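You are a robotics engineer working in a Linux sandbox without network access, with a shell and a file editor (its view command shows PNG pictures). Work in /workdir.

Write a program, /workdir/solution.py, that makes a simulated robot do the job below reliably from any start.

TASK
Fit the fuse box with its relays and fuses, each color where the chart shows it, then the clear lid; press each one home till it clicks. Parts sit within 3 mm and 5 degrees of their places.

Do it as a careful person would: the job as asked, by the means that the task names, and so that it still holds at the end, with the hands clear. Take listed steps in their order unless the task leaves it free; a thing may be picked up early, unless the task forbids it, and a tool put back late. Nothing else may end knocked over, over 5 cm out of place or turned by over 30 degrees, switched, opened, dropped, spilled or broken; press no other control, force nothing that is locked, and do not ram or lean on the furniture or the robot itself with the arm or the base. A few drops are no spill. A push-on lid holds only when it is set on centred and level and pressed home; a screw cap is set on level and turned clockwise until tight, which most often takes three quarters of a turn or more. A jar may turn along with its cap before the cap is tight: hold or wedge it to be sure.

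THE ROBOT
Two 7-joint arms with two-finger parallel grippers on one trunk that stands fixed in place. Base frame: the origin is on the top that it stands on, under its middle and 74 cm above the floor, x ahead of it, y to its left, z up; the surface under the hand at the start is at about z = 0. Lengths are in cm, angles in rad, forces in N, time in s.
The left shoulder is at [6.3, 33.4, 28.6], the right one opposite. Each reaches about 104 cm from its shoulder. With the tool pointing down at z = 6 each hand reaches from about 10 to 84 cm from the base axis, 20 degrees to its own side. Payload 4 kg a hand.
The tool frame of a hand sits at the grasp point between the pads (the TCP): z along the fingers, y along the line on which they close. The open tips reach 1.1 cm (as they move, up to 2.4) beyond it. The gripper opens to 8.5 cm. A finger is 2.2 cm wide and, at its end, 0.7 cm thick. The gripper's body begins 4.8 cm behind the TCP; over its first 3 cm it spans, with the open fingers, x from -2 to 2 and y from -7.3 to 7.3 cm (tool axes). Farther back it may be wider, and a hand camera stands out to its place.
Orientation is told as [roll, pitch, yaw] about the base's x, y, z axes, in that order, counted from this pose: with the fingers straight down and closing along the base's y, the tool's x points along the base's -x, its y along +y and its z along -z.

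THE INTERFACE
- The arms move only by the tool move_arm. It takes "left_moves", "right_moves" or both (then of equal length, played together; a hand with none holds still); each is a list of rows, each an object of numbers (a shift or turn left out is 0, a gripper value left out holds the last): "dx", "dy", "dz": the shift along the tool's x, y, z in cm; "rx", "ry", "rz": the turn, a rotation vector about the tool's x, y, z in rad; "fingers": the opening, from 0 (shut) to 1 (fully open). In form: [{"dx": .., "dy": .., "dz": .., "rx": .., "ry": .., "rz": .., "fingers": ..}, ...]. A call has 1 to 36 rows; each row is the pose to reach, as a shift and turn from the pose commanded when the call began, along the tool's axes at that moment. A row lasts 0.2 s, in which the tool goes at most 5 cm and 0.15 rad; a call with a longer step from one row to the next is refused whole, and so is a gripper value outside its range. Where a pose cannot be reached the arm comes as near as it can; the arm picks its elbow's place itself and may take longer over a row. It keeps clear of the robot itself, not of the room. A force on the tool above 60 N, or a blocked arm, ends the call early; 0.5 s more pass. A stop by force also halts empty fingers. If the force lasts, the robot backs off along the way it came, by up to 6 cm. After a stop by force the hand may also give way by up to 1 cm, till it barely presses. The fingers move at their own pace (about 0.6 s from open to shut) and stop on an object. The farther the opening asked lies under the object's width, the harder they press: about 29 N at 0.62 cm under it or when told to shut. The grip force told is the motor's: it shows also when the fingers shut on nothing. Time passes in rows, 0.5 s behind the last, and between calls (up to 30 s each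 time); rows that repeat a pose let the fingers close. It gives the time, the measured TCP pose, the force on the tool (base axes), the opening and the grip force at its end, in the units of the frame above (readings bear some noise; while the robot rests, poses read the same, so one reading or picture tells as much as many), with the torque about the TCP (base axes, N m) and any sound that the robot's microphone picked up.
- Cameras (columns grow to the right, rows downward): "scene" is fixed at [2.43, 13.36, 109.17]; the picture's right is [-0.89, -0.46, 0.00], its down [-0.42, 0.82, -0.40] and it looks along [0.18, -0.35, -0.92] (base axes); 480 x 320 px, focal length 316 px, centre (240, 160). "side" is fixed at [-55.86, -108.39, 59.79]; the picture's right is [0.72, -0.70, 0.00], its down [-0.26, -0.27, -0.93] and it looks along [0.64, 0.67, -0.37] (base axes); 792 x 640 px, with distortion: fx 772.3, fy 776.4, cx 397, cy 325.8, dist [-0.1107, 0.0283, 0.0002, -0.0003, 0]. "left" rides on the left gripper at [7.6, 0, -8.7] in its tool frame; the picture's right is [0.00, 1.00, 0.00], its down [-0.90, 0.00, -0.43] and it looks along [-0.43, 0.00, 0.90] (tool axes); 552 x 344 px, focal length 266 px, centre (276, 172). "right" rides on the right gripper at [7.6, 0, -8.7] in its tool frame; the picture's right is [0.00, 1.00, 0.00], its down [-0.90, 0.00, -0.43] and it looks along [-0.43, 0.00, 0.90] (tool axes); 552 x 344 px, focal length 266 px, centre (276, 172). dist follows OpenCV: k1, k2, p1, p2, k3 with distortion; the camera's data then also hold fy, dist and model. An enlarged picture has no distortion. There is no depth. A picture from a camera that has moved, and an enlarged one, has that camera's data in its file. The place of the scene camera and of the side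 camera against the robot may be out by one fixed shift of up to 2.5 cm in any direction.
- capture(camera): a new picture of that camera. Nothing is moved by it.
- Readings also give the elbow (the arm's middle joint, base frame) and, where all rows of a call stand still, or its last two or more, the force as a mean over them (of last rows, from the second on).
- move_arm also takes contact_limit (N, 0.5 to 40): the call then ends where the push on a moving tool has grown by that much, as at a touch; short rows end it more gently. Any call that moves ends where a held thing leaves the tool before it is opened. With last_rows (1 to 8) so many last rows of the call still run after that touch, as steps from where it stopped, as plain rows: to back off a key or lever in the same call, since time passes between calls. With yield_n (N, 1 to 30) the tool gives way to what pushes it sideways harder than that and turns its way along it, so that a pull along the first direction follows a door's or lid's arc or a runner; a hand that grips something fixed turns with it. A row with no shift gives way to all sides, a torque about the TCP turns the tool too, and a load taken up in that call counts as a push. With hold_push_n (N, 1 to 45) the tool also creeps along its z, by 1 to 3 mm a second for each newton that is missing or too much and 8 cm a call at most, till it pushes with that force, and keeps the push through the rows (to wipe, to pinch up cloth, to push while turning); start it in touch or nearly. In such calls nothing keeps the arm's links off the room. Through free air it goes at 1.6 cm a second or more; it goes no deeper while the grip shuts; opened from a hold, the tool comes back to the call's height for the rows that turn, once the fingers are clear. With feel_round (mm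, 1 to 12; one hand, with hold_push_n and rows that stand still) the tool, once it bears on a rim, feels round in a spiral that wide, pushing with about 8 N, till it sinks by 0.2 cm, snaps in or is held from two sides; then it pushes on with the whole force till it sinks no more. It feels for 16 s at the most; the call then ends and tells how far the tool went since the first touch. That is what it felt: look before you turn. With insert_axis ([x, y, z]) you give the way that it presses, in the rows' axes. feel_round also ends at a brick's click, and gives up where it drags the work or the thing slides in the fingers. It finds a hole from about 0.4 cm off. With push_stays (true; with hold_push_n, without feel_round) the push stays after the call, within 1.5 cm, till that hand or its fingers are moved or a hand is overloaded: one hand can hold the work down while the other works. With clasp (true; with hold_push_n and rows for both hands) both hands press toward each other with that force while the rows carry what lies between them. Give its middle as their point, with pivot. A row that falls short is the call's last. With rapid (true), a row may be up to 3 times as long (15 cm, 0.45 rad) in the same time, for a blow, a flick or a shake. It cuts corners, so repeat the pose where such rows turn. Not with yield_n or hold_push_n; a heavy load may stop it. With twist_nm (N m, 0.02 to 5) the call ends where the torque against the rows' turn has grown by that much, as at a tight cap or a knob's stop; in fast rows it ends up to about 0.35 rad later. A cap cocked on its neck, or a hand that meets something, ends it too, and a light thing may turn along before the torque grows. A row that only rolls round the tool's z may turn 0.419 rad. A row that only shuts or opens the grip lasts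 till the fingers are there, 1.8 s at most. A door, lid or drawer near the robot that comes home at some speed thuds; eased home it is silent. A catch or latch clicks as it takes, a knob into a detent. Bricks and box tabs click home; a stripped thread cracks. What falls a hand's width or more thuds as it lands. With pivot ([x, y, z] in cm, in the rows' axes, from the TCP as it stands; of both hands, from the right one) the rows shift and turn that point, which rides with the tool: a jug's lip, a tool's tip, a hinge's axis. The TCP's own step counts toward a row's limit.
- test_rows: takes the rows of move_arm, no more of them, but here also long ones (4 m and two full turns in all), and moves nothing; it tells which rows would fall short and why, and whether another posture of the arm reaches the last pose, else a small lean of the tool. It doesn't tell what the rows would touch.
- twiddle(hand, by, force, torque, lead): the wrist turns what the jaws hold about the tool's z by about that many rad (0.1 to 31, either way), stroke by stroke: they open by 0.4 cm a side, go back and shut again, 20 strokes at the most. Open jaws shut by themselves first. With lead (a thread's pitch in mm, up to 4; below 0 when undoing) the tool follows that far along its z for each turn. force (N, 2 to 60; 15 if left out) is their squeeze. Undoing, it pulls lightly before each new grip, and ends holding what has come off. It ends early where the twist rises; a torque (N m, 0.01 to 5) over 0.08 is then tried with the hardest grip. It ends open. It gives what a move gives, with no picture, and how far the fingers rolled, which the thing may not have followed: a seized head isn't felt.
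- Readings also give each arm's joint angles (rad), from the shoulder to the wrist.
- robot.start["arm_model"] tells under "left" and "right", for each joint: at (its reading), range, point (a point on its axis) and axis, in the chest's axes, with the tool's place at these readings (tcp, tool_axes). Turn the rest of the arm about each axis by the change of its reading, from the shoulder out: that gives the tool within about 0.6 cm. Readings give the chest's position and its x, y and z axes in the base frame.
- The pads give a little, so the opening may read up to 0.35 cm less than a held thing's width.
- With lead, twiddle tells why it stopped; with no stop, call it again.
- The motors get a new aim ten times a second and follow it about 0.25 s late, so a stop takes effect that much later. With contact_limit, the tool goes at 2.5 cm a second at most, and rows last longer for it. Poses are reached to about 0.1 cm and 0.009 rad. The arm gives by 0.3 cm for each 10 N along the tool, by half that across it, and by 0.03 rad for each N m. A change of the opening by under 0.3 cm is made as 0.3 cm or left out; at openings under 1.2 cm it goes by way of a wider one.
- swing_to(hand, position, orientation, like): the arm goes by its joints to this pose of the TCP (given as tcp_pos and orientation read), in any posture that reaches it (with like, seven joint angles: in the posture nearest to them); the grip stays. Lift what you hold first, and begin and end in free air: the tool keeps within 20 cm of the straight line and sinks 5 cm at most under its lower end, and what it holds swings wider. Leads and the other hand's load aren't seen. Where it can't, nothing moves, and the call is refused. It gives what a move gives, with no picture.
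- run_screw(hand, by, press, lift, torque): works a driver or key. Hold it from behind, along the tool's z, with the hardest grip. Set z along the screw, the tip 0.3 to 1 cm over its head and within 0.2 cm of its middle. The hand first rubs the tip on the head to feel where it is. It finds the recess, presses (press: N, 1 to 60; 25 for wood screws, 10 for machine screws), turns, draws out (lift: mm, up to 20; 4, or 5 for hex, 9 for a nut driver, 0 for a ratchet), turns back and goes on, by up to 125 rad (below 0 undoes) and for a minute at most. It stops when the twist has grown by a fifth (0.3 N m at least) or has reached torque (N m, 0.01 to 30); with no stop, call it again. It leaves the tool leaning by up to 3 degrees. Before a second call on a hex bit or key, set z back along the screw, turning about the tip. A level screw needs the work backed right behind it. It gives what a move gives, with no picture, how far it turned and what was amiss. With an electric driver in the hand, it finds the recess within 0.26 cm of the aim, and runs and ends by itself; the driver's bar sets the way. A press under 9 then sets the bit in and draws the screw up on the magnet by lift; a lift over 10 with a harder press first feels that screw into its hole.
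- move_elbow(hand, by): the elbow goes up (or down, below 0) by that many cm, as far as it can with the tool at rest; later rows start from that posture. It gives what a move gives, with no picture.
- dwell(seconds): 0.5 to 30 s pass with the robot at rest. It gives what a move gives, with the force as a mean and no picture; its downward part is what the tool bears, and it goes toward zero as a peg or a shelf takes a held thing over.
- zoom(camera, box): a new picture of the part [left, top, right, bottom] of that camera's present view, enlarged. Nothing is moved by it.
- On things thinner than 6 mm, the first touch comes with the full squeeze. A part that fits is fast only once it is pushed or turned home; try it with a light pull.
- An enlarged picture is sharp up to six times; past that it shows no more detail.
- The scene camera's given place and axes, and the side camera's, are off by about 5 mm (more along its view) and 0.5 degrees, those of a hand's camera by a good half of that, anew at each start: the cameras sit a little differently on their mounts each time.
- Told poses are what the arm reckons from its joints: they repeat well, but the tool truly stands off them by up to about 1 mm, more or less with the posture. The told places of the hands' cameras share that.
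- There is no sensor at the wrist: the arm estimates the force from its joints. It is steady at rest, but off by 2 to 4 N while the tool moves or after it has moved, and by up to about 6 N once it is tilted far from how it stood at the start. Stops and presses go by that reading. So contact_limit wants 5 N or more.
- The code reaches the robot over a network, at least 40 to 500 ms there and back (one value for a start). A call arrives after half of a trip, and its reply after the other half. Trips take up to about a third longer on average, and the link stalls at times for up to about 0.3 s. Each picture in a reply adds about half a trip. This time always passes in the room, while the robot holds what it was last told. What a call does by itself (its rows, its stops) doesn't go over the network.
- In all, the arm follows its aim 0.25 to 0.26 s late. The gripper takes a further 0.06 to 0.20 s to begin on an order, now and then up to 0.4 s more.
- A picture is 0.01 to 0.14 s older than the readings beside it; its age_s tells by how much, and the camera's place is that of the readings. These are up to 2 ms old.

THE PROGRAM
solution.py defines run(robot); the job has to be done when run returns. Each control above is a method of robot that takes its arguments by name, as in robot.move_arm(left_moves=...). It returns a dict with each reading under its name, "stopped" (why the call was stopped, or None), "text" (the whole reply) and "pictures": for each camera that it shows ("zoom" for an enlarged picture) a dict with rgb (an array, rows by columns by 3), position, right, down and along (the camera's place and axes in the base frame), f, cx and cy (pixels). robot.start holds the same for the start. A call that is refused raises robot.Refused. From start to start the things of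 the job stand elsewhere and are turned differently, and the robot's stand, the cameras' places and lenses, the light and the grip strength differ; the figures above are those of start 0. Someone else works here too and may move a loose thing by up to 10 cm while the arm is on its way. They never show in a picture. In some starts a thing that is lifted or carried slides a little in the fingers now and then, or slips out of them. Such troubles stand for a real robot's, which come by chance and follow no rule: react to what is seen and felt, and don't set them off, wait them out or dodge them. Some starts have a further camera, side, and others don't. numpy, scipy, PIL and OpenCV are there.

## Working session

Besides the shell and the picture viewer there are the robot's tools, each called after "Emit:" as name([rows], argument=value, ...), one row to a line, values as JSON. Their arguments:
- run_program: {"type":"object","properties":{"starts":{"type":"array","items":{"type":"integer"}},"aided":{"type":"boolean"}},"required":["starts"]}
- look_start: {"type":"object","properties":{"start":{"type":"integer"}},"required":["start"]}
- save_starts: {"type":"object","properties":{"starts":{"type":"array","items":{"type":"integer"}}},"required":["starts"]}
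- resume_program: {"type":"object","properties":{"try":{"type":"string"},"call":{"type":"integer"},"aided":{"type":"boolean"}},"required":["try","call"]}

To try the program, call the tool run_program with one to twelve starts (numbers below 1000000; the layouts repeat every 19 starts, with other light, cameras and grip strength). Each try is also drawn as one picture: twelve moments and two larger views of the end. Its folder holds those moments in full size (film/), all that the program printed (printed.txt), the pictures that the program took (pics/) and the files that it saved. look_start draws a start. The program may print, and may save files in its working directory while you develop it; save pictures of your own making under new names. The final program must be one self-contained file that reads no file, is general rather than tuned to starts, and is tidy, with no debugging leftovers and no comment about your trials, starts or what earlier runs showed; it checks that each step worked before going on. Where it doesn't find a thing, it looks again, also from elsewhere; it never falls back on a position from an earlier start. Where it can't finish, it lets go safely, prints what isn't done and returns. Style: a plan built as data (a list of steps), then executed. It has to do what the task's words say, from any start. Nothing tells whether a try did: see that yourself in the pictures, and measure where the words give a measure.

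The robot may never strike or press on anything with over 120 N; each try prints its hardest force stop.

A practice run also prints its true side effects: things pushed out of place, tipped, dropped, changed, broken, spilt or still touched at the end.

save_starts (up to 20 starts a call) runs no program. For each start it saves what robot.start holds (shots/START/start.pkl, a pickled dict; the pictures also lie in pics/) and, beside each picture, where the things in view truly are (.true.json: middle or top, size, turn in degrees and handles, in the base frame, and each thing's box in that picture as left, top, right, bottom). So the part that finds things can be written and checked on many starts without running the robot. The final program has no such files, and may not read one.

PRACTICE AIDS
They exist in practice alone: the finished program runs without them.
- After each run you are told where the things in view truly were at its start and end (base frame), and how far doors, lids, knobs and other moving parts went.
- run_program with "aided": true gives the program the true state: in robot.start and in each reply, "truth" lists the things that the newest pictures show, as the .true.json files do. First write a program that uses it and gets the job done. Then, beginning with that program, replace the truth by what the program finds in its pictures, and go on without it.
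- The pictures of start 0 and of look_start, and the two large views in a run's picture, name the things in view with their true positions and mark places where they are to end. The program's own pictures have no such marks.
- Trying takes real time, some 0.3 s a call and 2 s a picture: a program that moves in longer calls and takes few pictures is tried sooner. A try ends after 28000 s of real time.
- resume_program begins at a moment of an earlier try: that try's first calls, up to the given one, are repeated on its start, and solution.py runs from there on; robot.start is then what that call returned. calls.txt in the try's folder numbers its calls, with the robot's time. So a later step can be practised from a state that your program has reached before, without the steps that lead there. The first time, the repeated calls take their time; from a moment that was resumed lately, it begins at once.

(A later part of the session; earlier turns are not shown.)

```bash
cd /workdir && cat src/d_rig.py src/e_place.py
```

```text
# ---------------------------------------------------------------------------- the robot's controls

FULL_OPENING = 8.5


class Rig:
    """The robot's controls in terms of poses, with its last readings and its cameras' fixes."""

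    def __init__(self, robot):
        self.robot, self.readings = robot, robot.start
        chest = pose(np.array(robot.start["chest axes"]).T, robot.start["chest position"])
        self.arms = {hand: Arm(robot.start["arm_model"][hand], chest) for hand in HANDS}
        self.aim = {hand: self.tool(hand) for hand in HANDS}
        self.fix = {camera: np.eye(4) for camera in (*HANDS, "scene")}
        self.bench = {}
        self.clicked = False

    def tool(self, hand):
        rotation = Rotation.from_euler("xyz", self.readings[hand + "_orientation"]).as_matrix()
        return pose(rotation, self.readings[hand + "_tcp_pos"]) @ DOWN

    def joints(self, hand):
        return np.array(self.readings[hand + "_joint angles"])

    def opening(self, hand):
        return self.readings[hand + "_width"]

    def call(self, control, **arguments):
        try:
            reply = getattr(self.robot, control)(**arguments)
        except self.robot.Refused as refusal:
            raise Trouble(f"{control} was refused: {refusal}") from None
        if "left_tcp_pos" in reply:
            self.readings = reply
        self.clicked |= any(sound in str(reply.get("heard")) for sound in ("click", "snap"))
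        return reply

    def shoot(self, camera, point=None, radius=None, wide=None):
        """A picture: the whole view, or enlarged to a radius round a point of the wide picture."""
        if point is None:
            shot = self.call("capture", camera=camera)["pictures"][camera]
        else:
            size = np.array(wide.shape[::-1], float)
            half = size / 2 * np.clip(2 * radius * wide.scale(point) / size[1], 1 / 6, 1)
            middle = np.clip(wide.project(point), half, size - half)
            box = [float(v) for v in np.append(middle - half, middle + half)]
            shot = self.call("zoom", camera=camera, box=box)["pictures"]["zoom"]
        picture = Picture(shot, self.fix[camera], self.bench.get(camera))
        self.bench[camera] = picture.bench
        return picture

    def swing(self, hand, joints):
        """Go straight by the joints, in pieces that keep the tool near a straight line and are not refused."""
        line = np.linspace(self.joints(hand), joints, 13)
        tools = self.arms[hand].forward(line)[0]
        path, reply = tools[:, :3, 3], None
        stray = np.linalg.norm(path - np.linspace(path[0], path[-1], len(path)), axis=1).max()
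        if stray < 12 and path[:, 2].min() > min(path[0, 2], path[-1, 2]) - 3:
            orientation = Rotation.from_matrix((tools[-1] @ DOWN)[:3, :3]).as_euler("xyz")
            with suppress(Trouble):
                reply = self.call("swing_to", hand=hand, position=path[-1].tolist(),
                                  orientation=orientation.tolist(), like=line[-1].tolist())
        if reply:
            self.aim[hand] = self.tool(hand) if reply["stopped"] else tools[-1]
            self.check(hand, tools[-1], reply)
        elif np.abs(line[-1] - line[0]).max() < 0.3:
            self.glide(hand, tools[4::4])
        else:
            self.swing(hand, line[6])
            self.swing(hand, joints)

    def play(self, hand, path, step=2.0, opening=None, **feel):
        """Send the rows that lead along straight lines through the poses of path."""
        rows, start, last = [], self.aim[hand], np.zeros(6)
        for target in path:
            move = difference(start, target)
            count = max(np.linalg.norm(move[:3] - last[:3]) / step, np.linalg.norm(move[3:] - last[3:]) / 0.1)
            rows += list(np.linspace(last, move, int(count) + 2)[1:])
            last = move
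        if len(rows) > 36:
            return self.play(hand, path, step * 1.2, opening, **feel)
        rows = [dict(zip(("dx", "dy", "dz", "rx", "ry", "rz"), map(float, row))) for row in rows]
        if opening is not None:
            rows = [dict(row, fingers=float(np.clip(opening / FULL_OPENING, 0, 1))) for row in rows]
        reply = self.call("move_arm", **{hand + "_moves": rows}, **feel)
        self.aim[hand] = self.tool(hand) if reply["stopped"] or "out of reach" in reply["text"] else path[-1]
        return reply

    def glide(self, hand, path, step=2.0, opening=None, **feel):
        """Go through the poses of path, or with a contact limit up to a touch."""
        reply = self.play(hand, path, step, opening, **feel)
        if not (feel and "force on the tool changed" in (reply["stopped"] or "")):
            self.check(hand, path[-1], reply)

    def lower(self, hand, tool, step, force, slack=0.25):
        """Go toward a pose below till something is touched; gives how far above it the tool then is.

        A touch more than slack above the pose counts only if it comes again at that height.
        """
        for _ in range(4):
            before = self.tool(hand)[2, 3]
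            self.glide(hand, [tool], step, contact_limit=force)
            height = self.tool(hand)[2, 3]
            if height < tool[2, 3] + slack or height > before - 0.12:
                break
        return height - tool[2, 3]

    def feel_in(self, hand, force):
        """Feel round from where the held thing touches till it sinks in, and push it on."""
        self.call("move_arm", **{hand + "_moves": [{"dz": 0.0}] * 2}, hold_push_n=force, feel_round=5)
        self.aim[hand] = self.tool(hand)

    def push(self, hand, force):
        """Push along the fingers with up to a force, and ease off again."""
        start = self.tool(hand)
        if not self.play(hand, [self.aim[hand] @ shift(z=1 + force / 25)], 0.1, contact_limit=force)["stopped"]:
            self.play(hand, [start @ shift(z=difference(start, self.tool(hand))[2])])

    def check(self, hand, target, reply):
        """Make sure that a move has arrived; what is left of an earlier push only sets the aim right."""
        miss = difference(target, self.tool(hand))
        off = max(np.linalg.norm(miss[:3]) / 0.4, np.linalg.norm(miss[3:]) / 0.025)
        free = np.linalg.norm(reply[hand + "_contact_force"]) < 8
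        if free and off > 1:
            self.aim[hand] = self.tool(hand)
        if reply["stopped"] or off > (3.5 if free and "out of reach" not in reply["text"] else 1.2):
            raise Trouble(f"the {hand} hand did not get there: {reply['stopped'] or 'it fell short'}")

    def grip(self, hand, opening):
        """Move the fingers alone; gives the opening at which they stand."""
        self.call("move_arm", **{hand + "_moves": [{"fingers": float(np.clip(opening / FULL_OPENING, 0, 1))}] * 2})
        return self.opening(hand)
# ---------------------------------------------------------------------------- the workplace

STAND_OFF = 7.5
WORK_SPAN = 61


@dataclass(eq=False)
class Thing:
    """A loose part or the lid.  Until it is measured, only its rough place is known."""

    colour: str
    frame: np.ndarray
    measured: bool = False
    looks: list = field(default_factory=list)
    moves: int = 0
    mishaps: int = 0
    dubious: bool = False

    def __str__(self):
        return "lid" if self.kind is LID else f"{self.colour} {self.kind.name}"

    @property
    def kind(self):
        return KIND_OF[self.colour]

    @property
    def position(self):
        return self.frame[:3, 3]

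    @property
    def upright(self):
        return self.measured and self.frame[2, 2] > 0.9

    @property
    def bottom(self):
        return self.frame[2, 3] - np.abs(self.frame[2, :3]) @ self.kind.half - self.kind.pins * self.upright

    def blocks(self):
        half, pins = self.kind.half, self.kind.pins
        if self.kind is LID:
            return [(self.frame, half), (self.frame @ shift(z=-half[2] - pins / 2), (*LID_HALF, pins / 2))]
        if self.measured:
            return [(self.frame @ shift(z=-pins / 2), (half[0], half[1], half[2] + pins / 2))]
        width = half[2] + pins / 2 + 0.3
        return [(shift(*self.frame[:3, 3]), (width, width, half[1] + 0.2))]


# What a hand holds: the thing, the grasp, and the opening at which the fingers stopped.
Load = namedtuple("Load", "hand thing grasp opening")


def load_balls(kind, held):
    """Balls that cover a thing held at a pose in the tool frame."""
    half, bottom = np.array(kind.half) - 0.4, 0.4 - kind.half[2] - kind.pins
    if kind is LID:
        points = np.vstack([rim(*LID_HALF, 2.5, z) for z in (bottom, -1.3)] + [spread(7, 4, 3.5, -1.3)])
    else:
        points = np.vstack([corners(half), corners(half)[::2] * (1, 1, 0) + (0, 0, bottom)])
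    return np.column_stack([carry(held, points), np.full(len(points), 0.5)])


class Workplace:
    """What is known to stand where, and the moves through free air between it."""

    def __init__(self, rig):
        self.rig, self.rng = rig, np.random.default_rng(0)
        self.box = self.chart = None
        self.doubt = 3.5
        self.loose, self.fitted, self.load = [], {}, None
        self.trail = {hand: [] for hand in HANDS}
        self.bound_for, self.shunned = None, []
        self.fence_in(turn("z", np.pi / 2), 0)

    def fence_in(self, frame, span):
        """Fence the arms in along a frame's x, where walls may stand: to a span, or what they take up at the start."""
        arms, inverse = self.rig.arms.values(), np.linalg.inv(frame)
        balls = [arm.balls(arm.home, hand_balls(FULL_OPENING)) for arm in arms]
        along = carry(inverse, np.vstack([centres[0] for centres, _ in balls] + [arm.shoulder for arm in arms]))[:, 0]
        radii = np.concatenate([radii for _, radii in balls] + [(20, 20)])
        self.fence = [(frame @ shift(x=side * (max(span, (side * along + radii).max()) + 50)), (50, 200, 200))
                      for side in (-1, 1)]
        self.rest = {hand: self.rest_posture(arm) for hand, arm in self.rig.arms.items()}

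    def rest_posture(self, arm):
        """Folded up over its own socket and turned outward as far as the fence allows."""
        outward = np.sign(arm.shoulder[1])
        postures = np.array([(angle * outward, -0.25, 0, 1.85, 0, np.pi - 1.6, 1.5 * outward)
                             for angle in (0.9, 0.7, 0.5, 0.3)]) * arm.signs
        return postures[(Space(arm, [], self.fence, [], hand_balls(5)).clearance(postures) > 2.3).argmax()]

    def box_blocks(self):
        if self.box is None:
            return []
        blocks = [(self.box @ shift(z=DECK / 2), np.array([BOX_HALF[0] + 0.15, BOX_HALF[1] + 0.15, DECK / 2])),
                  (self.box @ shift(z=0.6), np.array([13.2, 1.8, 0.65]))]
        return [(frame, half + self.doubt) for frame, half in blocks]

    def chart_blocks(self):
        if self.chart is None:
            return []
        return [(self.chart @ CHART_FACE @ shift(y=-1, z=-7), np.array([21.3, 16.3, 7.3]) + self.doubt)]

    def blocks(self, without=None):
        """All that stands on the bench, as (pose, half sizes)."""
        things = [thing for thing in self.loose + list(self.fitted.values()) if thing is not without]
        return (self.fence + MAST_BLOCKS + self.box_blocks() + self.chart_blocks()
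                + [block for thing in things for block in thing.blocks()])

    def on_box(self, point, margin=0.0):
        return (np.abs(carry(np.linalg.inv(self.box), point)[:2]) < np.add(BOX_HALF, margin)).all()

    def strays(self):
        """The loose things that lie on the box."""
        return [thing for thing in self.loose if self.on_box(thing.position) and thing.position[2] > DECK]

    def in_work_area(self, point, wide=False):
        """Whether a point lies between the robot's footing and the chart's back."""
        return point[0] > (-13 if wide else -4) and carry(np.linalg.inv(self.chart), point)[1] < 12

    def free_spots(self, room, without):
        """Spots on the bench between robot, box and chart with so much room, and the room each has."""
        anchors = np.vstack([[arm.shoulder for arm in self.rig.arms.values()], np.zeros(3),
                             carry(self.box, corners((22, 14, 0))), carry(self.chart, corners((21, 9, 0)))])
        hull = cv2.convexHull(np.float32(anchors[:, :2]))
        spots = spread(51, 60, 3) + (51, 0, 0)
        spots = spots[[cv2.pointPolygonTest(hull, (x, y), True) > 1 for x, y, _ in spots]]
        rods = MAST_RODS + [arm.rods(self.rest[hand])[0] for hand, arm in self.rig.arms.items()]
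        gaps = np.min([block_distance(spots + UP, block) for block in self.blocks(without) + self.unseen_blocks()]
                      + [rod_distance(spots + UP, *rod) - 7 for rod in rods], 0)
        return spots[gaps > room], gaps[gaps > room]

    def unseen_blocks(self):
        """Where the hands keep high because what stands there is not known."""
        if self.chart is None:
            return [(shift(), (200, 200, 27.5))]
        line = max([0] + [carry(np.linalg.inv(self.chart), t.frame[:3, 3])[1] for t in self.loose])
        return [(self.chart @ shift(y=line + 64), (150, 50, 12)), (self.chart @ shift(y=line + 74), (150, 50, 32))]

    def other_rods(self, hand, resting=True):
        other = HANDS[1 - HANDS.index(hand)]
        return MAST_RODS + self.rig.arms[other].rods(self.rest[other] if resting else self.rig.joints(other))

    def space(self, hand, opening=None, load=None, without=None, resting=True):
        """An arm's free space with an opening and a load (kind, held); with the present ones if none is given."""
        if opening is None:
            opening = self.rig.opening(hand)
            if self.load and self.load.hand == hand:
                load = self.load.thing.kind, self.load.grasp.held
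        balls = hand_balls(opening)
        if load is not None:
            balls = np.vstack([balls, load_balls(*load)])
        return Space(self.rig.arms[hand], self.other_rods(hand, resting), self.blocks(without),
                     self.unseen_blocks(), balls)

    def travel(self, hand, joints):
        """Take an arm to a posture, the other arm resting; tells whether a way was found."""
        self.park(HANDS[1 - HANDS.index(hand)])
        self.bound_for = hand, joints
        return self.follow_route(hand, joints, self.space(hand))

    def route(self, hand, start, goal, space):
        return space.route(start, goal, np.array(self.trail[hand][-10:] + [self.rest[hand]]), self.rng)

    def follow_route(self, hand, joints, space):
        route = self.route(hand, self.rig.joints(hand), joints, space)
        for posture in [] if route is None else route:
            if np.abs(posture - self.rig.joints(hand)).max() > 0.004:
                self.trail[hand].append(self.rig.joints(hand))
                try:
                    self.rig.swing(hand, posture)
                except Trouble:
                    self.rig.swing(hand, self.trail[hand][-1])
                    raise
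        return route is not None

    def park(self, hand):
        arm, joints = self.rig.arms[hand], self.rig.joints(hand)
        if np.abs(arm.forward(joints)[1] - arm.forward(self.rest[hand])[1]).max() > 3:
            if not self.follow_route(hand, self.rest[hand], self.space(hand, resting=False)):
                raise Trouble(f"the {hand} arm finds no way to its rest")

    def effort(self, hand, joints):
        """A measure of the way from the present posture, counting a change of arms."""
        other = HANDS[1 - HANDS.index(hand)]
        way = np.abs(joints - self.rig.joints(hand)) * (1, 1, 0.7, 1, 0.7, 0.7, 0.5)
        change = np.abs(self.rest[other] - self.rig.joints(other))[:4].max()
        return 0.5 * (way.max(1) + change) + self.aversion(hand, joints)

    def shun(self):
        """Mark the posture last gone to as one that led to trouble, so that the next try differs."""
        if self.bound_for:
            self.shunned, self.bound_for = self.shunned[-11:] + [self.bound_for], None

    def aversion(self, hand, joints):
        return sum(2.5 * np.clip(2 - np.abs(joints - posture).max(1) / 0.35, 0, 1)
                   for other, posture in self.shunned if other == hand)

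    def trouble_spots(self):
        return [self.rig.arms[hand].forward(posture)[0][0] @ (0, 0, STAND_OFF, 1) for hand, posture in self.shunned]

    def reach(self, targets, costs, hands=HANDS):
        """Take the hand that does it most easily to one of some poses; gives that hand."""
        choices = []
        for hand in hands:
            index, joints, strain = self.rig.arms[hand].postures(targets, (0.0, -0.6, 0.6))
            total = costs[index] + strain + self.effort(hand, joints)
            order = np.argsort(total)[:400]
            if len(order):
                order = order[self.space(hand).clearance(joints[order]) > 1.5]
            choices += [(total[i], hand, joints[i]) for i in order[:6]]
        for _, hand, joints in sorted(choices, key=lambda choice: choice[0]):
            if self.travel(hand, joints):
                return hand
        raise Trouble("no hand gets to where it should look from")

    def view(self, point, distance, cost, size=0.0, hands=HANDS, without=None):
        """Aim a hand camera at a point; cost rates the unit vectors from the point to the camera."""
        sights = [turn("z", azimuth) @ turn("y", tilt) for tilt in np.arange(0.05, 1.2, 0.2)
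                  for azimuth in np.arange(0, 2 * np.pi, np.pi / (8 if tilt > 0.1 else 1))]
        outward = np.array([sight[:3, 2] for sight in sights])
        starts = point + rim(size, size, size or 1)
        eyes = point + distance * outward
        lines = starts[:, None, None] + np.linspace(0.04, 0.8, 30)[:, None] * (eyes[:, None] - starts[:, None, None])
        gaps = [block_distance(lines, block) for block in self.blocks(without)]
        gaps += [rod_distance(lines, *rod) for rod in MAST_RODS + [self.rig.arms[h].rods(self.rest[h])[0] for h in HANDS]]
        costs = cost(outward) + 8 * (np.min(gaps, 0).min(2) < 0).mean(0)
        best = np.argsort(costs)[:45]
        rolls = np.arange(0, 2 * np.pi, np.pi / 6)
        mounts = np.array([shift(z=distance) @ DOWN @ turn("z", roll) @ turn("x", -0.12) @ np.linalg.inv(CAMERA)
                           for roll in rolls])
        targets = np.concatenate([shift(*point) @ sights[i] @ mounts for i in best])
        return self.reach(targets, np.repeat(costs[best], len(rolls)), hands)

    def photo(self, camera, point=None, radius=None, wide=None):
        """A picture in which the pixels that the robot itself covers are marked hidden."""
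        picture = self.rig.shoot(camera, point, radius, wide)
        rods = list(MAST_RODS)
        for hand, arm in self.rig.arms.items():
            rods += arm.rods(self.rig.joints(hand))[:3 if hand == camera else 5]
        picture.hidden = picture.cover_rods(rods) | picture.cover_blocks(MAST_BLOCKS)
        if camera in HANDS:
            for points in finger_hulls(self.rig.opening(camera)):
                picture.hidden |= picture.cover(carry(self.rig.tool(camera), points))
        if self.load:
            hand, thing, grasp, _ = self.load
            picture.hidden |= picture.cover_blocks(Thing(thing.colour, self.rig.tool(hand) @ grasp.held, True).blocks(), 0.3)
        return picture
```

```bash
cd /workdir && cat src/f_survey.py src/g_plan.py
```

```text
# ---------------------------------------------------------------------------- finding things

def from_above(outward):
    return 4 * (1 - outward[:, 2])


class Survey:
    """Finds the box, the chart and the loose things, and keeps the workplace's record of them."""

    def __init__(self, place):
        self.place, self.rig = place, place.rig
        self.widths = {hand: {} for hand in HANDS}
        self.boxes = {}

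    def first_views(self):
        """Pictures that need no knowledge of the bench: the scene, then the hands from high up."""
        yield self.place.photo("scene")
        for x, y in itertools.product((30, 55), (0, 25, -25)):
            try:
                yield self.place.photo(self.place.view(np.array([x, y, 0.0]), 52, from_above))
            except Trouble:
                continue

    def find_box_and_chart(self):
        pictures, box, chart = [], (None, 0.0), (None, 0.0)
        for picture in self.first_views():
            pictures.append(picture)
            box = max(box, find_box(picture, shift(45, 0), 45), key=lambda found: found[1])
            if box[1] > 0.6:
                chart = max((find_chart(p, box[0], 48, np.pi) for p in pictures), key=lambda found: found[1])
                if chart[1] > 0.4:
                    self.place.box, self.place.chart = box[0], chart[0]
                    self.place.fence_in(box[0], WORK_SPAN)
                    return
        raise Trouble("the box or the chart is not to be seen")

    def marks(self, hand, picture, box, slack):
        """The marks that a picture shows whole."""
        marks = find_marks(picture, box, slack)
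        return {i: mark for i, mark in marks.items() if abs(mark[1] - self.widths[hand].get(i, mark[1])) < 0.1}

    def calibrate(self, hand):
        """Learn where an arm reckons the box and how its camera sits, by turning the camera over the deck."""
        place, rig = self.place, self.rig
        leans = [(azimuth, tilt) for tilt in np.arange(0, 0.9, 0.1) for azimuth in np.arange(0, 6.2, np.pi / 6)]
        targets = [place.box @ shift(z=DECK) @ turn("z", azimuth) @ turn("y", tilt) @ shift(z=17) @ DOWN
                   @ turn("z", roll) for azimuth, tilt in leans for roll in (0, 1.5, 3)]
        place.reach(np.array(targets), np.repeat([8 * tilt for _, tilt in leans], 3), [hand])
        posture, pictures, box = rig.joints(hand), [], place.box
        for roll in np.array([2.2, 0, -2.2]) * (np.sign(posture[6]) or 1):
            posture[6] = roll
            if place.space(hand).clearance(posture)[0] > 0 and place.travel(hand, posture):
                wide = place.photo(hand)
                if not self.boxes and not pictures:
                    rough = find_box(wide, box, 6)[0]
                    box = max(rough, rough @ turn("z", np.pi), key=lambda box: len(find_marks(wide, box, 1.0)))
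                pictures.append(place.photo(hand, carry(box, (0, 0, DECK)), 11, wide))
        tool = rig.arms[hand].forward(posture)[0][0]
        for aside in (-5, 5):
            nearer, reached = rig.arms[hand].follow(tool @ shift(-2, aside, 8), posture)
            if reached[0] and place.space(hand).clearance(nearer)[0] > 0 and place.travel(hand, nearer[0]):
                pictures.append(place.photo(hand))
        for slack in (1.2, 0.4, 0.15):
            views = [(picture, find_marks(picture, box, slack)) for picture in pictures]
            if sum(len(marks) >= 6 for _, marks in views) < 2:
                raise Trouble("the print on the box is not to be made out")
            box, fix, misses = fit_box(views, box, np.eye(4), 1.0, 0.25)
            for picture in pictures:
                picture.frame = picture.told @ fix
        if np.median(misses) > 0.06:
            raise Trouble("the views of the box disagree")
        self.widths[hand] = {i: np.median([marks[i][1] for _, marks in views if i in marks])
                             for i in {i for _, marks in views for i in marks}}
        place.box, self.boxes[hand], rig.fix[hand] = box, box, fix
        place.fence_in(box, WORK_SPAN)

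    def locate_box(self, hand, socket):
        """The box as an arm reckons it in its present posture over a socket."""
        place, box = self.place, self.boxes.get(hand, self.place.box)
        wide = place.photo(hand)
        self.note(wide)
        picture = place.photo(hand, carry(box, (0.6 * socket.x, 0.6 * socket.y, DECK)), 8, wide)
        picture.hidden |= picture.cover_blocks([block for thing in place.fitted.values() for block in thing.blocks()], 0.15)
        marks = self.marks(hand, picture, box, 0.35)
        if len(marks) < 3:
            return box
        fitted, _, misses = fit_box([(picture, marks)], box, self.rig.fix[hand], 0.1, 1e-4)
        return fitted if np.median(misses) < 0.06 else box

    def align_scene(self):
        """Shift the scene camera so that it shows the box where the hands found it."""
        place, rig = self.place, self.rig
        wide = place.photo("scene")
        picture = place.photo("scene", carry(place.box, (0, 0, DECK)), 16, wide)
        seen, score = find_box(picture, place.box, 5)
        if score > 0.5:
            picture.frame = shift(*(place.box - seen)[:3, 3]) @ picture.frame
            rig.fix["scene"] = np.linalg.inv(picture.told) @ picture.frame
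            marks = find_marks(picture, place.box, 0.8)
            if len(marks) >= 8:
                rig.fix["scene"] = fit_box([(picture, marks)], place.box, rig.fix["scene"], 1e-3, 1.5)[1]

    def read_chart(self):
        """The colour for each socket, looking from several sides until all are read."""
        place, colours = self.place, [None] * len(SOCKETS)
        for side in (0, -0.5, 0.5, 0):
            face = place.chart @ CHART_FACE
            best = unit(face[:3, :3] @ (side, 0.5, 1))
            hand = place.view(carry(face, (0, -2, 4)), 38, lambda outward: 6 * (1 - outward @ best))
            picture = place.photo(hand)
            chart, score = find_chart(picture, place.chart, 12, 0.3)
            if score > 0.45:
                place.chart = chart
                colours = [old or new for old, new in zip(colours, read_chart(picture, chart))]
            if all(colours):
                return colours
        raise Trouble("the chart is not to be read")

    def note(self, picture, missing=None):
        """Bring the record of the loose things up to date with a picture; only a missing colour is sought on the box."""
        place = self.place
        fitted = [block for thing in place.fitted.values() for block in thing.blocks()]
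        covered = picture.cover_blocks(place.chart_blocks() + fitted, 0.6)
        deck = picture.cover(carry(place.box, corners((*BOX_HALF, 0)) + (0, 0, DECK + 0.7)))
        seen = {Thing(colour, planar(*point[:2], yaw, LID.pins + LID.half[2] if colour == "black" else point[2])): sound
                for colour, point, yaw, sound, alone in sightings(picture, covered, deck) if place.in_work_area(point, alone)}
        bare = picture.wood & ~picture.hidden
        for thing in list(place.loose):
            again = [other for other in seen if family(other.colour) == family(thing.colour)
                     and apart(other.frame, thing.frame) < 1.8 + thing.kind.pins]
            nearest = min(again, key=lambda other: apart(other.frame, thing.frame), default=None)
            if nearest is None:
                if picture.sample(bare, thing.position + spread(0.8, 0.8, 0.8)).all():
                    place.loose.remove(thing)
            elif seen.pop(nearest) and (not thing.measured or apart(nearest.frame, thing.frame) > 1.6):
                thing.frame, thing.measured = nearest.frame, False
        place.loose += [thing for thing, sound in seen.items()
                        if sound and (family(thing.colour) == family(missing) or not place.on_box(thing.position))]
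        lids = [block for thing in place.loose if thing.kind is LID for block in thing.blocks()]
        place.loose = [thing for thing in place.loose if thing.measured or family(thing.colour) != "gray"
                       or all(block_distance(thing.position, block) > 1 for block in lids)]

    def search(self, done, near, missing=None):
        """Look over the bench, beginning near a point, until done() holds; tells whether it does."""
        place = self.place
        spots = spread(37.5, 50, 25) + (42.5, 0, 0)
        spots = [near * (1, 1, 0)] + sorted(filter(place.in_work_area, spots), key=lambda s: np.linalg.norm(s - near))
        spots = [spot for spot in spots if all(block_distance(spot, block) > 0 for block in place.fence)]
        for hand in HANDS:
            place.park(hand)
        wide = place.photo("scene")
        for spot in spots:
            if wide.sample(np.ones(wide.shape), spot + rim(8, 8, 16)).any():
                self.note(place.photo("scene", spot, 19, wide), missing)
        for distance, spot in itertools.product((42, 30), spots):
            if done():
                return True
            with suppress(Trouble):
                self.note(place.photo(place.view(spot, distance, from_above)), missing)
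        return done()

    def measure(self, hand, thing):
        """Measure a thing from where a hand is; tells whether its top end is certain, None if it is not seen."""
        place = self.place
        wide = place.photo(hand)
        before, known = thing.frame, thing.measured
        self.note(wide)
        if thing not in place.loose:
            raise Trouble(f"the {thing} is not where it was")
        picture = place.photo(hand, thing.position, 2.2 + max(thing.kind.half), wide)
        ground = thing.bottom if thing.measured else DECK * place.on_box(thing.position)
        frame, fit, certain = measure(picture, thing.colour, thing.position, ground)
        colour = face_colour(picture, thing.colour, frame) if fit > 0.3 else None
        if colour is None and not (known and fit > 0.5 and apart(frame, before) < 0.4):
            return None
        if known and apart(frame, before) < 1.5:
            twins = [np.eye(4), turn("z", np.pi)] + [turn("x", np.pi), turn("y", np.pi)] * (not certain)
            frame = max((frame @ twin for twin in twins), key=lambda twin: (twin * before)[:3, :3].sum())
        thing.looks += [colour] if colour else []
        thing.colour = max(thing.looks[::-1], key=thing.looks.count)
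        thing.frame, thing.measured, thing.dubious = frame, True, False
        place.loose = [other for other in place.loose if other is thing or apart(other.frame, frame) > 1.2]
        return certain

    def inspect(self, thing):
        """Look closely at a thing, from several sides if need be, until its pose is known."""
        place, tried = self.place, []
        for _ in range(4):
            axis = thing.frame[:3, 2 if thing.measured else 0]

            def cost(outward):
                again = sum(4 * (outward @ other > 0.97) for other in tried)
                if thing.kind is FUSE:
                    return from_above(outward) + 12 * np.maximum(0, 0.55 - np.abs(outward @ axis)) + again
                return from_above(outward) + again

            hand = place.view(thing.position, 30 if thing.kind is LID else 23, cost, 1.2, without=thing)
            tried.append(unit(carry(self.rig.tool(hand), CAMERA[:3, 3]) - thing.position))
            certain = self.measure(hand, thing)
            if certain:
                return
            if certain is None and len(tried) > 1 and not thing.measured:
                break
        thing.measured, thing.dubious = False, not thing.measured
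        if thing.dubious and thing in place.strays():
            place.loose.remove(thing)
        raise Trouble(f"the {thing} is not to be made out")
# ---------------------------------------------------------------------------- planning a move

# A way to hold a thing: the tool's pose, the thing's pose in the tool, its width, the opening before.
Grasp = namedtuple("Grasp", "tool held width opening cost")
# Take a thing with a grasp, coming from one posture; set it at a goal, coming from another.
Move = namedtuple("Move", "cost hand grasp take goal put")
RELEASE_GAP = 0.7
ON_ANY_SIDE = [ON_WIDE_SIDE @ turn("z", quarter * np.pi / 2) for quarter in range(4)]


def grasps(thing, axes, slants, skews=(0.0,), offsets=((0.0, 0.0),), gap=1.2):
    """Grasps that close along the level ones of a thing's axes; axes and slants map to their costs.

    A slant above zero has the camera on the upper side; a skew turns the thing as the fingers
    shut; an offset moves the pads along the thing and up.
    """
    kind, frame = thing.kind, thing.frame
    up = int(np.abs(frame[2, :3]).argmax())
    top, bottom = frame[2, 3] + kind.half[up], frame[2, 3] - kind.half[up]
    found = []
    for axis, sign, slant, (along, higher) in itertools.product(set(axes) - {up}, (1, -1), slants, offsets):
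        across, pins = sign * frame[:3, axis], kind.pins * (axis == 2)
        width, length = 2 * kind.half[axis] + pins, 2 * kind.half[3 - up - axis]
        ahead = 0.45 * abs(np.sin(slant))
        if abs(slant) > 0.6:
            ahead = min(ahead, max(length / 2, 0.7) - 0.25 - PAD_HALF * np.cos(slant))
        height = max(top - kind.grip, bottom + 0.2 + PAD_HALF * abs(np.sin(slant)))
        level = pose(np.column_stack([np.cross(UP, across), across, -UP]),
                     (*carry(frame, (0, 0, -pins / 2))[:2], height + higher * kind.half[up]))
        tool = shift(ahead * np.sign(slant) + along) @ turn("y", slant) @ shift(z=-finger_reach(width))
        held = np.linalg.inv(level @ tool) @ frame
        for skew in skews:
            opening = round(width * np.cos(skew) + min(length, 3.4) * abs(np.sin(skew)) + gap, 1)
            cost = axes[axis] + slants[slant] + 3 * abs(skew) + abs(along) + 2 * higher
            found.append(Grasp(level @ turn("z", skew) @ tool, held, width, min(opening, FULL_OPENING), cost))
    return found


def top_grasps(thing):
    return grasps(thing, {1: 0} if thing.kind is LID else {0: 0, 1: 0.2}, {0.0: 0})


def slanted_grasps(thing):
    """Grasps from the side of a lying part's top end, which allow a quarter turn to upright."""
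    found = grasps(thing, {0: 0, 1: 0}, {0.87: 0, 0.97: 0.4, 0.78: 0.4, -0.72: 1.5})
    return [grasp for grasp in found if grasp.held[2, 2] < 0]


def any_grasps(thing, cramped):
    """Grasps good enough to carry a thing elsewhere; with many more where it lies cramped."""
    axes = {0: 2, 1: 0} if thing.kind is LID else {0: 0, 1: 0, 2: 0.7}
    slants = np.arange(-0.8, 1.15, 0.1) if cramped else (0, 0.25, 0.5, 0.75, 0.9, -0.25, -0.5, -0.75)
    slants = {slant: 1.5 * abs(slant) + (slant < -0.01) for slant in slants}
    if not cramped:
        return grasps(thing, axes, slants)
    offsets = list(itertools.product((0.0, 0.6, -0.6), (0.0, 0.35)))
    return grasps(thing, axes, slants, (0.0, 0.2, -0.2, 0.4, -0.4, 0.6, -0.6), offsets, 0.7)


def approach(tools, kind):
    """The poses by which the hand comes to each of some poses: along its fingers, then straight down."""
    raised = shift(z=1.5 + kind.pins) @ tools
    return np.stack([raised @ shift(z=-STAND_OFF), raised @ shift(z=-STAND_OFF / 2), raised, tools], -3)


class Planner:
    """Finds moves that bring a thing nearer to being fitted."""

    def __init__(self, place):
        self.place, self.rig = place, place.rig

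    def entries(self, hand, tools, costs, kind, space, way):
        """Cheapest first: (cost, index, posture) from which a hand gets to one of some poses."""
        roomy = np.flatnonzero(space.room_for_hand(tools) > 0.1)
        paths = approach(tools[roomy], kind)
        index, joints, strain = self.rig.arms[hand].postures(paths[:, 0])
        totals = costs[roomy][index] + strain + way(joints)
        order = np.argsort(totals)
        for start in range(0, len(order), 100):
            some = order[start:start + 100]
            clear = space.stroke(joints[some], paths[index[some], 1:])[1]
            totals[some] += 0.6 * np.maximum(0, 3.5 - space.clearance(joints[some]))
            for i in sorted(some[clear > 0.1], key=totals.item):
                yield totals[i], roomy[index[i]], joints[i]

    def takes(self, thing, options, without, hands):
        """The best few (cost, hand, grasp, posture) for taking a thing."""
        found = []
        for hand, opening in itertools.product(hands, {grasp.opening for grasp in options}):
            some = [grasp for grasp in options if grasp.opening == opening]
            tools, costs = np.array([grasp.tool for grasp in some]), np.array([grasp.cost for grasp in some])
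            space, best = self.place.space(hand, opening, without=without), {}
            for cost, i, joints in self.entries(hand, tools, costs, thing.kind, space,
                                                lambda joints: self.place.effort(hand, joints) * (thing is without)):
                best.setdefault(i, (cost, hand, some[i], joints))
                if len(best) > 5:
                    break
            found += best.values()
        return sorted(found, key=lambda take: take[0])[:24]

    def puts(self, hand, grasp, start, thing, goals, costs, without):
        """Cheapest first: (cost, goal, posture) for setting a held thing at one of some goals."""
        tools = goals @ np.linalg.inv(grasp.held)
        load = None if self.place.on_box(goals[0, :3, 3]) else (thing.kind, grasp.held)
        space = self.place.space(hand, grasp.width + RELEASE_GAP, load, without)
        for cost, i, joints in self.entries(hand, tools, costs, thing.kind, space,
                                            lambda joints: 0.4 * np.abs(joints - start).max(1)
                                            + self.place.aversion(hand, joints)):
            yield cost, goals[i], joints

    def passable(self, thing, move):
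        """Whether the arm finds its way to the thing, and with it to the goal."""
        place, hand = self.place, move.hand
        empty = place.space(hand, move.grasp.opening)
        laden = place.space(hand, move.grasp.width, (thing.kind, move.grasp.held), thing)
        return (place.route(hand, self.rig.joints(hand), move.take, empty) is not None
                and place.route(hand, move.take, move.put, laden) is not None)

    def move(self, thing, options, goals, costs, sequel=None):
        """The cheapest move of a thing to one of some goals, or None.

        sequel(thing there, hand) tells what the move after it would cost that hand.
        """
        best, sequels = None, {}
        for cost, hand, grasp, take in self.takes(thing, options, thing, HANDS):
            if best and cost + costs.min() > best.cost - 0.4:
                break
            found, allowed = best, len(sequels) + 24
            for more, goal, put in self.puts(hand, grasp, take, thing, goals, costs, thing):
                if (found and cost + more > found.cost - 0.3) or len(sequels) > allowed:
                    break
                key = goal.tobytes()
                if key not in sequels:
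                    sequels[key] = {h: sequel(Thing(thing.colour, goal, True), h) if sequel else 0 for h in HANDS}
                after = min(max(0, later - 0.8) + 0.8 * (h != hand) for h, later in sequels[key].items())
                if cost + more + after < (found.cost if found else np.inf):
                    found = Move(cost + more + after, hand, grasp, take, goal, put)
            if found is not best and self.passable(thing, found):
                best = found
        return best

    def bench_goals(self, thing, attitudes, avoid=None):
        """Poses at free spots, near the box and handy for the arms, with their costs."""
        room = 10.0 if thing.kind is LID else 3.5
        spots, gaps = self.place.free_spots(room, thing)
        spans = np.array([np.linalg.norm(spots[:, :2] - arm.shoulder[:2], axis=1) for arm in self.rig.arms.values()])
        costs = (np.linalg.norm(spots - self.place.box[:3, 3], axis=1) / 40
                 + np.linalg.norm(spots - thing.position, axis=1) / 80
                 + np.maximum(0, room + 5 - gaps) / 4 + np.maximum(0, np.abs(spans - 48).min(0) - 8) / 5)
        for spot in self.place.trouble_spots():
            costs += np.linalg.norm(spots[:, :2] - spot[:2], axis=1) < 4
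        if avoid is not None:
            costs += np.maximum(0, room + 18 - np.linalg.norm(spots - avoid, axis=1))
        chosen = []
        for i in np.argsort(costs):
            if len(chosen) < 16 and all(np.linalg.norm(spots[i] - spots[j]) > 5 for j in chosen):
                chosen.append(i)
        if not chosen:
            raise Trouble("the bench has no free spot")
        turns = [turn("z", yaw) @ resting(thing.kind, attitude)
                 for attitude in attitudes for yaw in np.arange(0, 6.2, np.pi / 6)]
        return np.array([shift(*spots[i]) @ t for i in chosen for t in turns]), np.repeat(costs[chosen], len(turns))

    def relocate(self, thing, sequel=None, avoid=None):
        """A move to a free spot on the bench."""
        as_it_is = [ON_HEAD] if thing.frame[2, 2] < -0.9 and sequel is None else []
        goals = self.bench_goals(thing, [np.eye(4)] if thing.upright else ON_ANY_SIDE + as_it_is, avoid)
        return (self.move(thing, any_grasps(thing, False), *goals, sequel)
                or self.move(thing, any_grasps(thing, True), *goals, sequel))

    def put_aside(self, hand, thing, grasp):
        """A goal on the bench for a thing that is held, and the posture to come from."""
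        joints, space = self.rig.joints(hand), self.place.space(hand)
        goals = self.bench_goals(thing, [np.eye(4)] + ON_ANY_SIDE * (thing.kind is not LID))
        for _, goal, posture in itertools.islice(self.puts(hand, grasp, joints, thing, *goals, None), 12):
            if self.place.route(hand, joints, posture, space) is not None:
                return goal, posture
        raise Trouble(f"there is no place to put the {thing}")

    def next_move(self, thing, socket):
        """The next move of a thing on its way to its socket, or None."""
        home = self.place.box @ shift(socket.x, socket.y, socket.kind.seat)
        homes, flips = np.array([home, home @ turn("z", np.pi)]), np.array([0, 0 if thing.kind is LID else 6.0])

        def seating(there, hand):
            return min((cost + next(self.puts(hand, grasp, take, there, homes, flips, thing), [np.inf])[0] - 0.4
                        for cost, _, grasp, take in self.takes(there, top_grasps(there), thing, [hand])), default=np.inf)

        def standing(there, hand):
            return min((take[0] for take in self.takes(there, slanted_grasps(there), thing, [hand])), default=np.inf)

        move = None
        if thing.upright:
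            move = self.move(thing, top_grasps(thing), homes, flips)
        elif abs(thing.frame[2, 2]) < 0.5:
            move = self.move(thing, slanted_grasps(thing), *self.bench_goals(thing, [np.eye(4)]), seating)
        return (move or self.relocate(thing, seating if thing.upright else standing)
                or (self.relocate(thing) if self.place.on_box(thing.position) else None))
```

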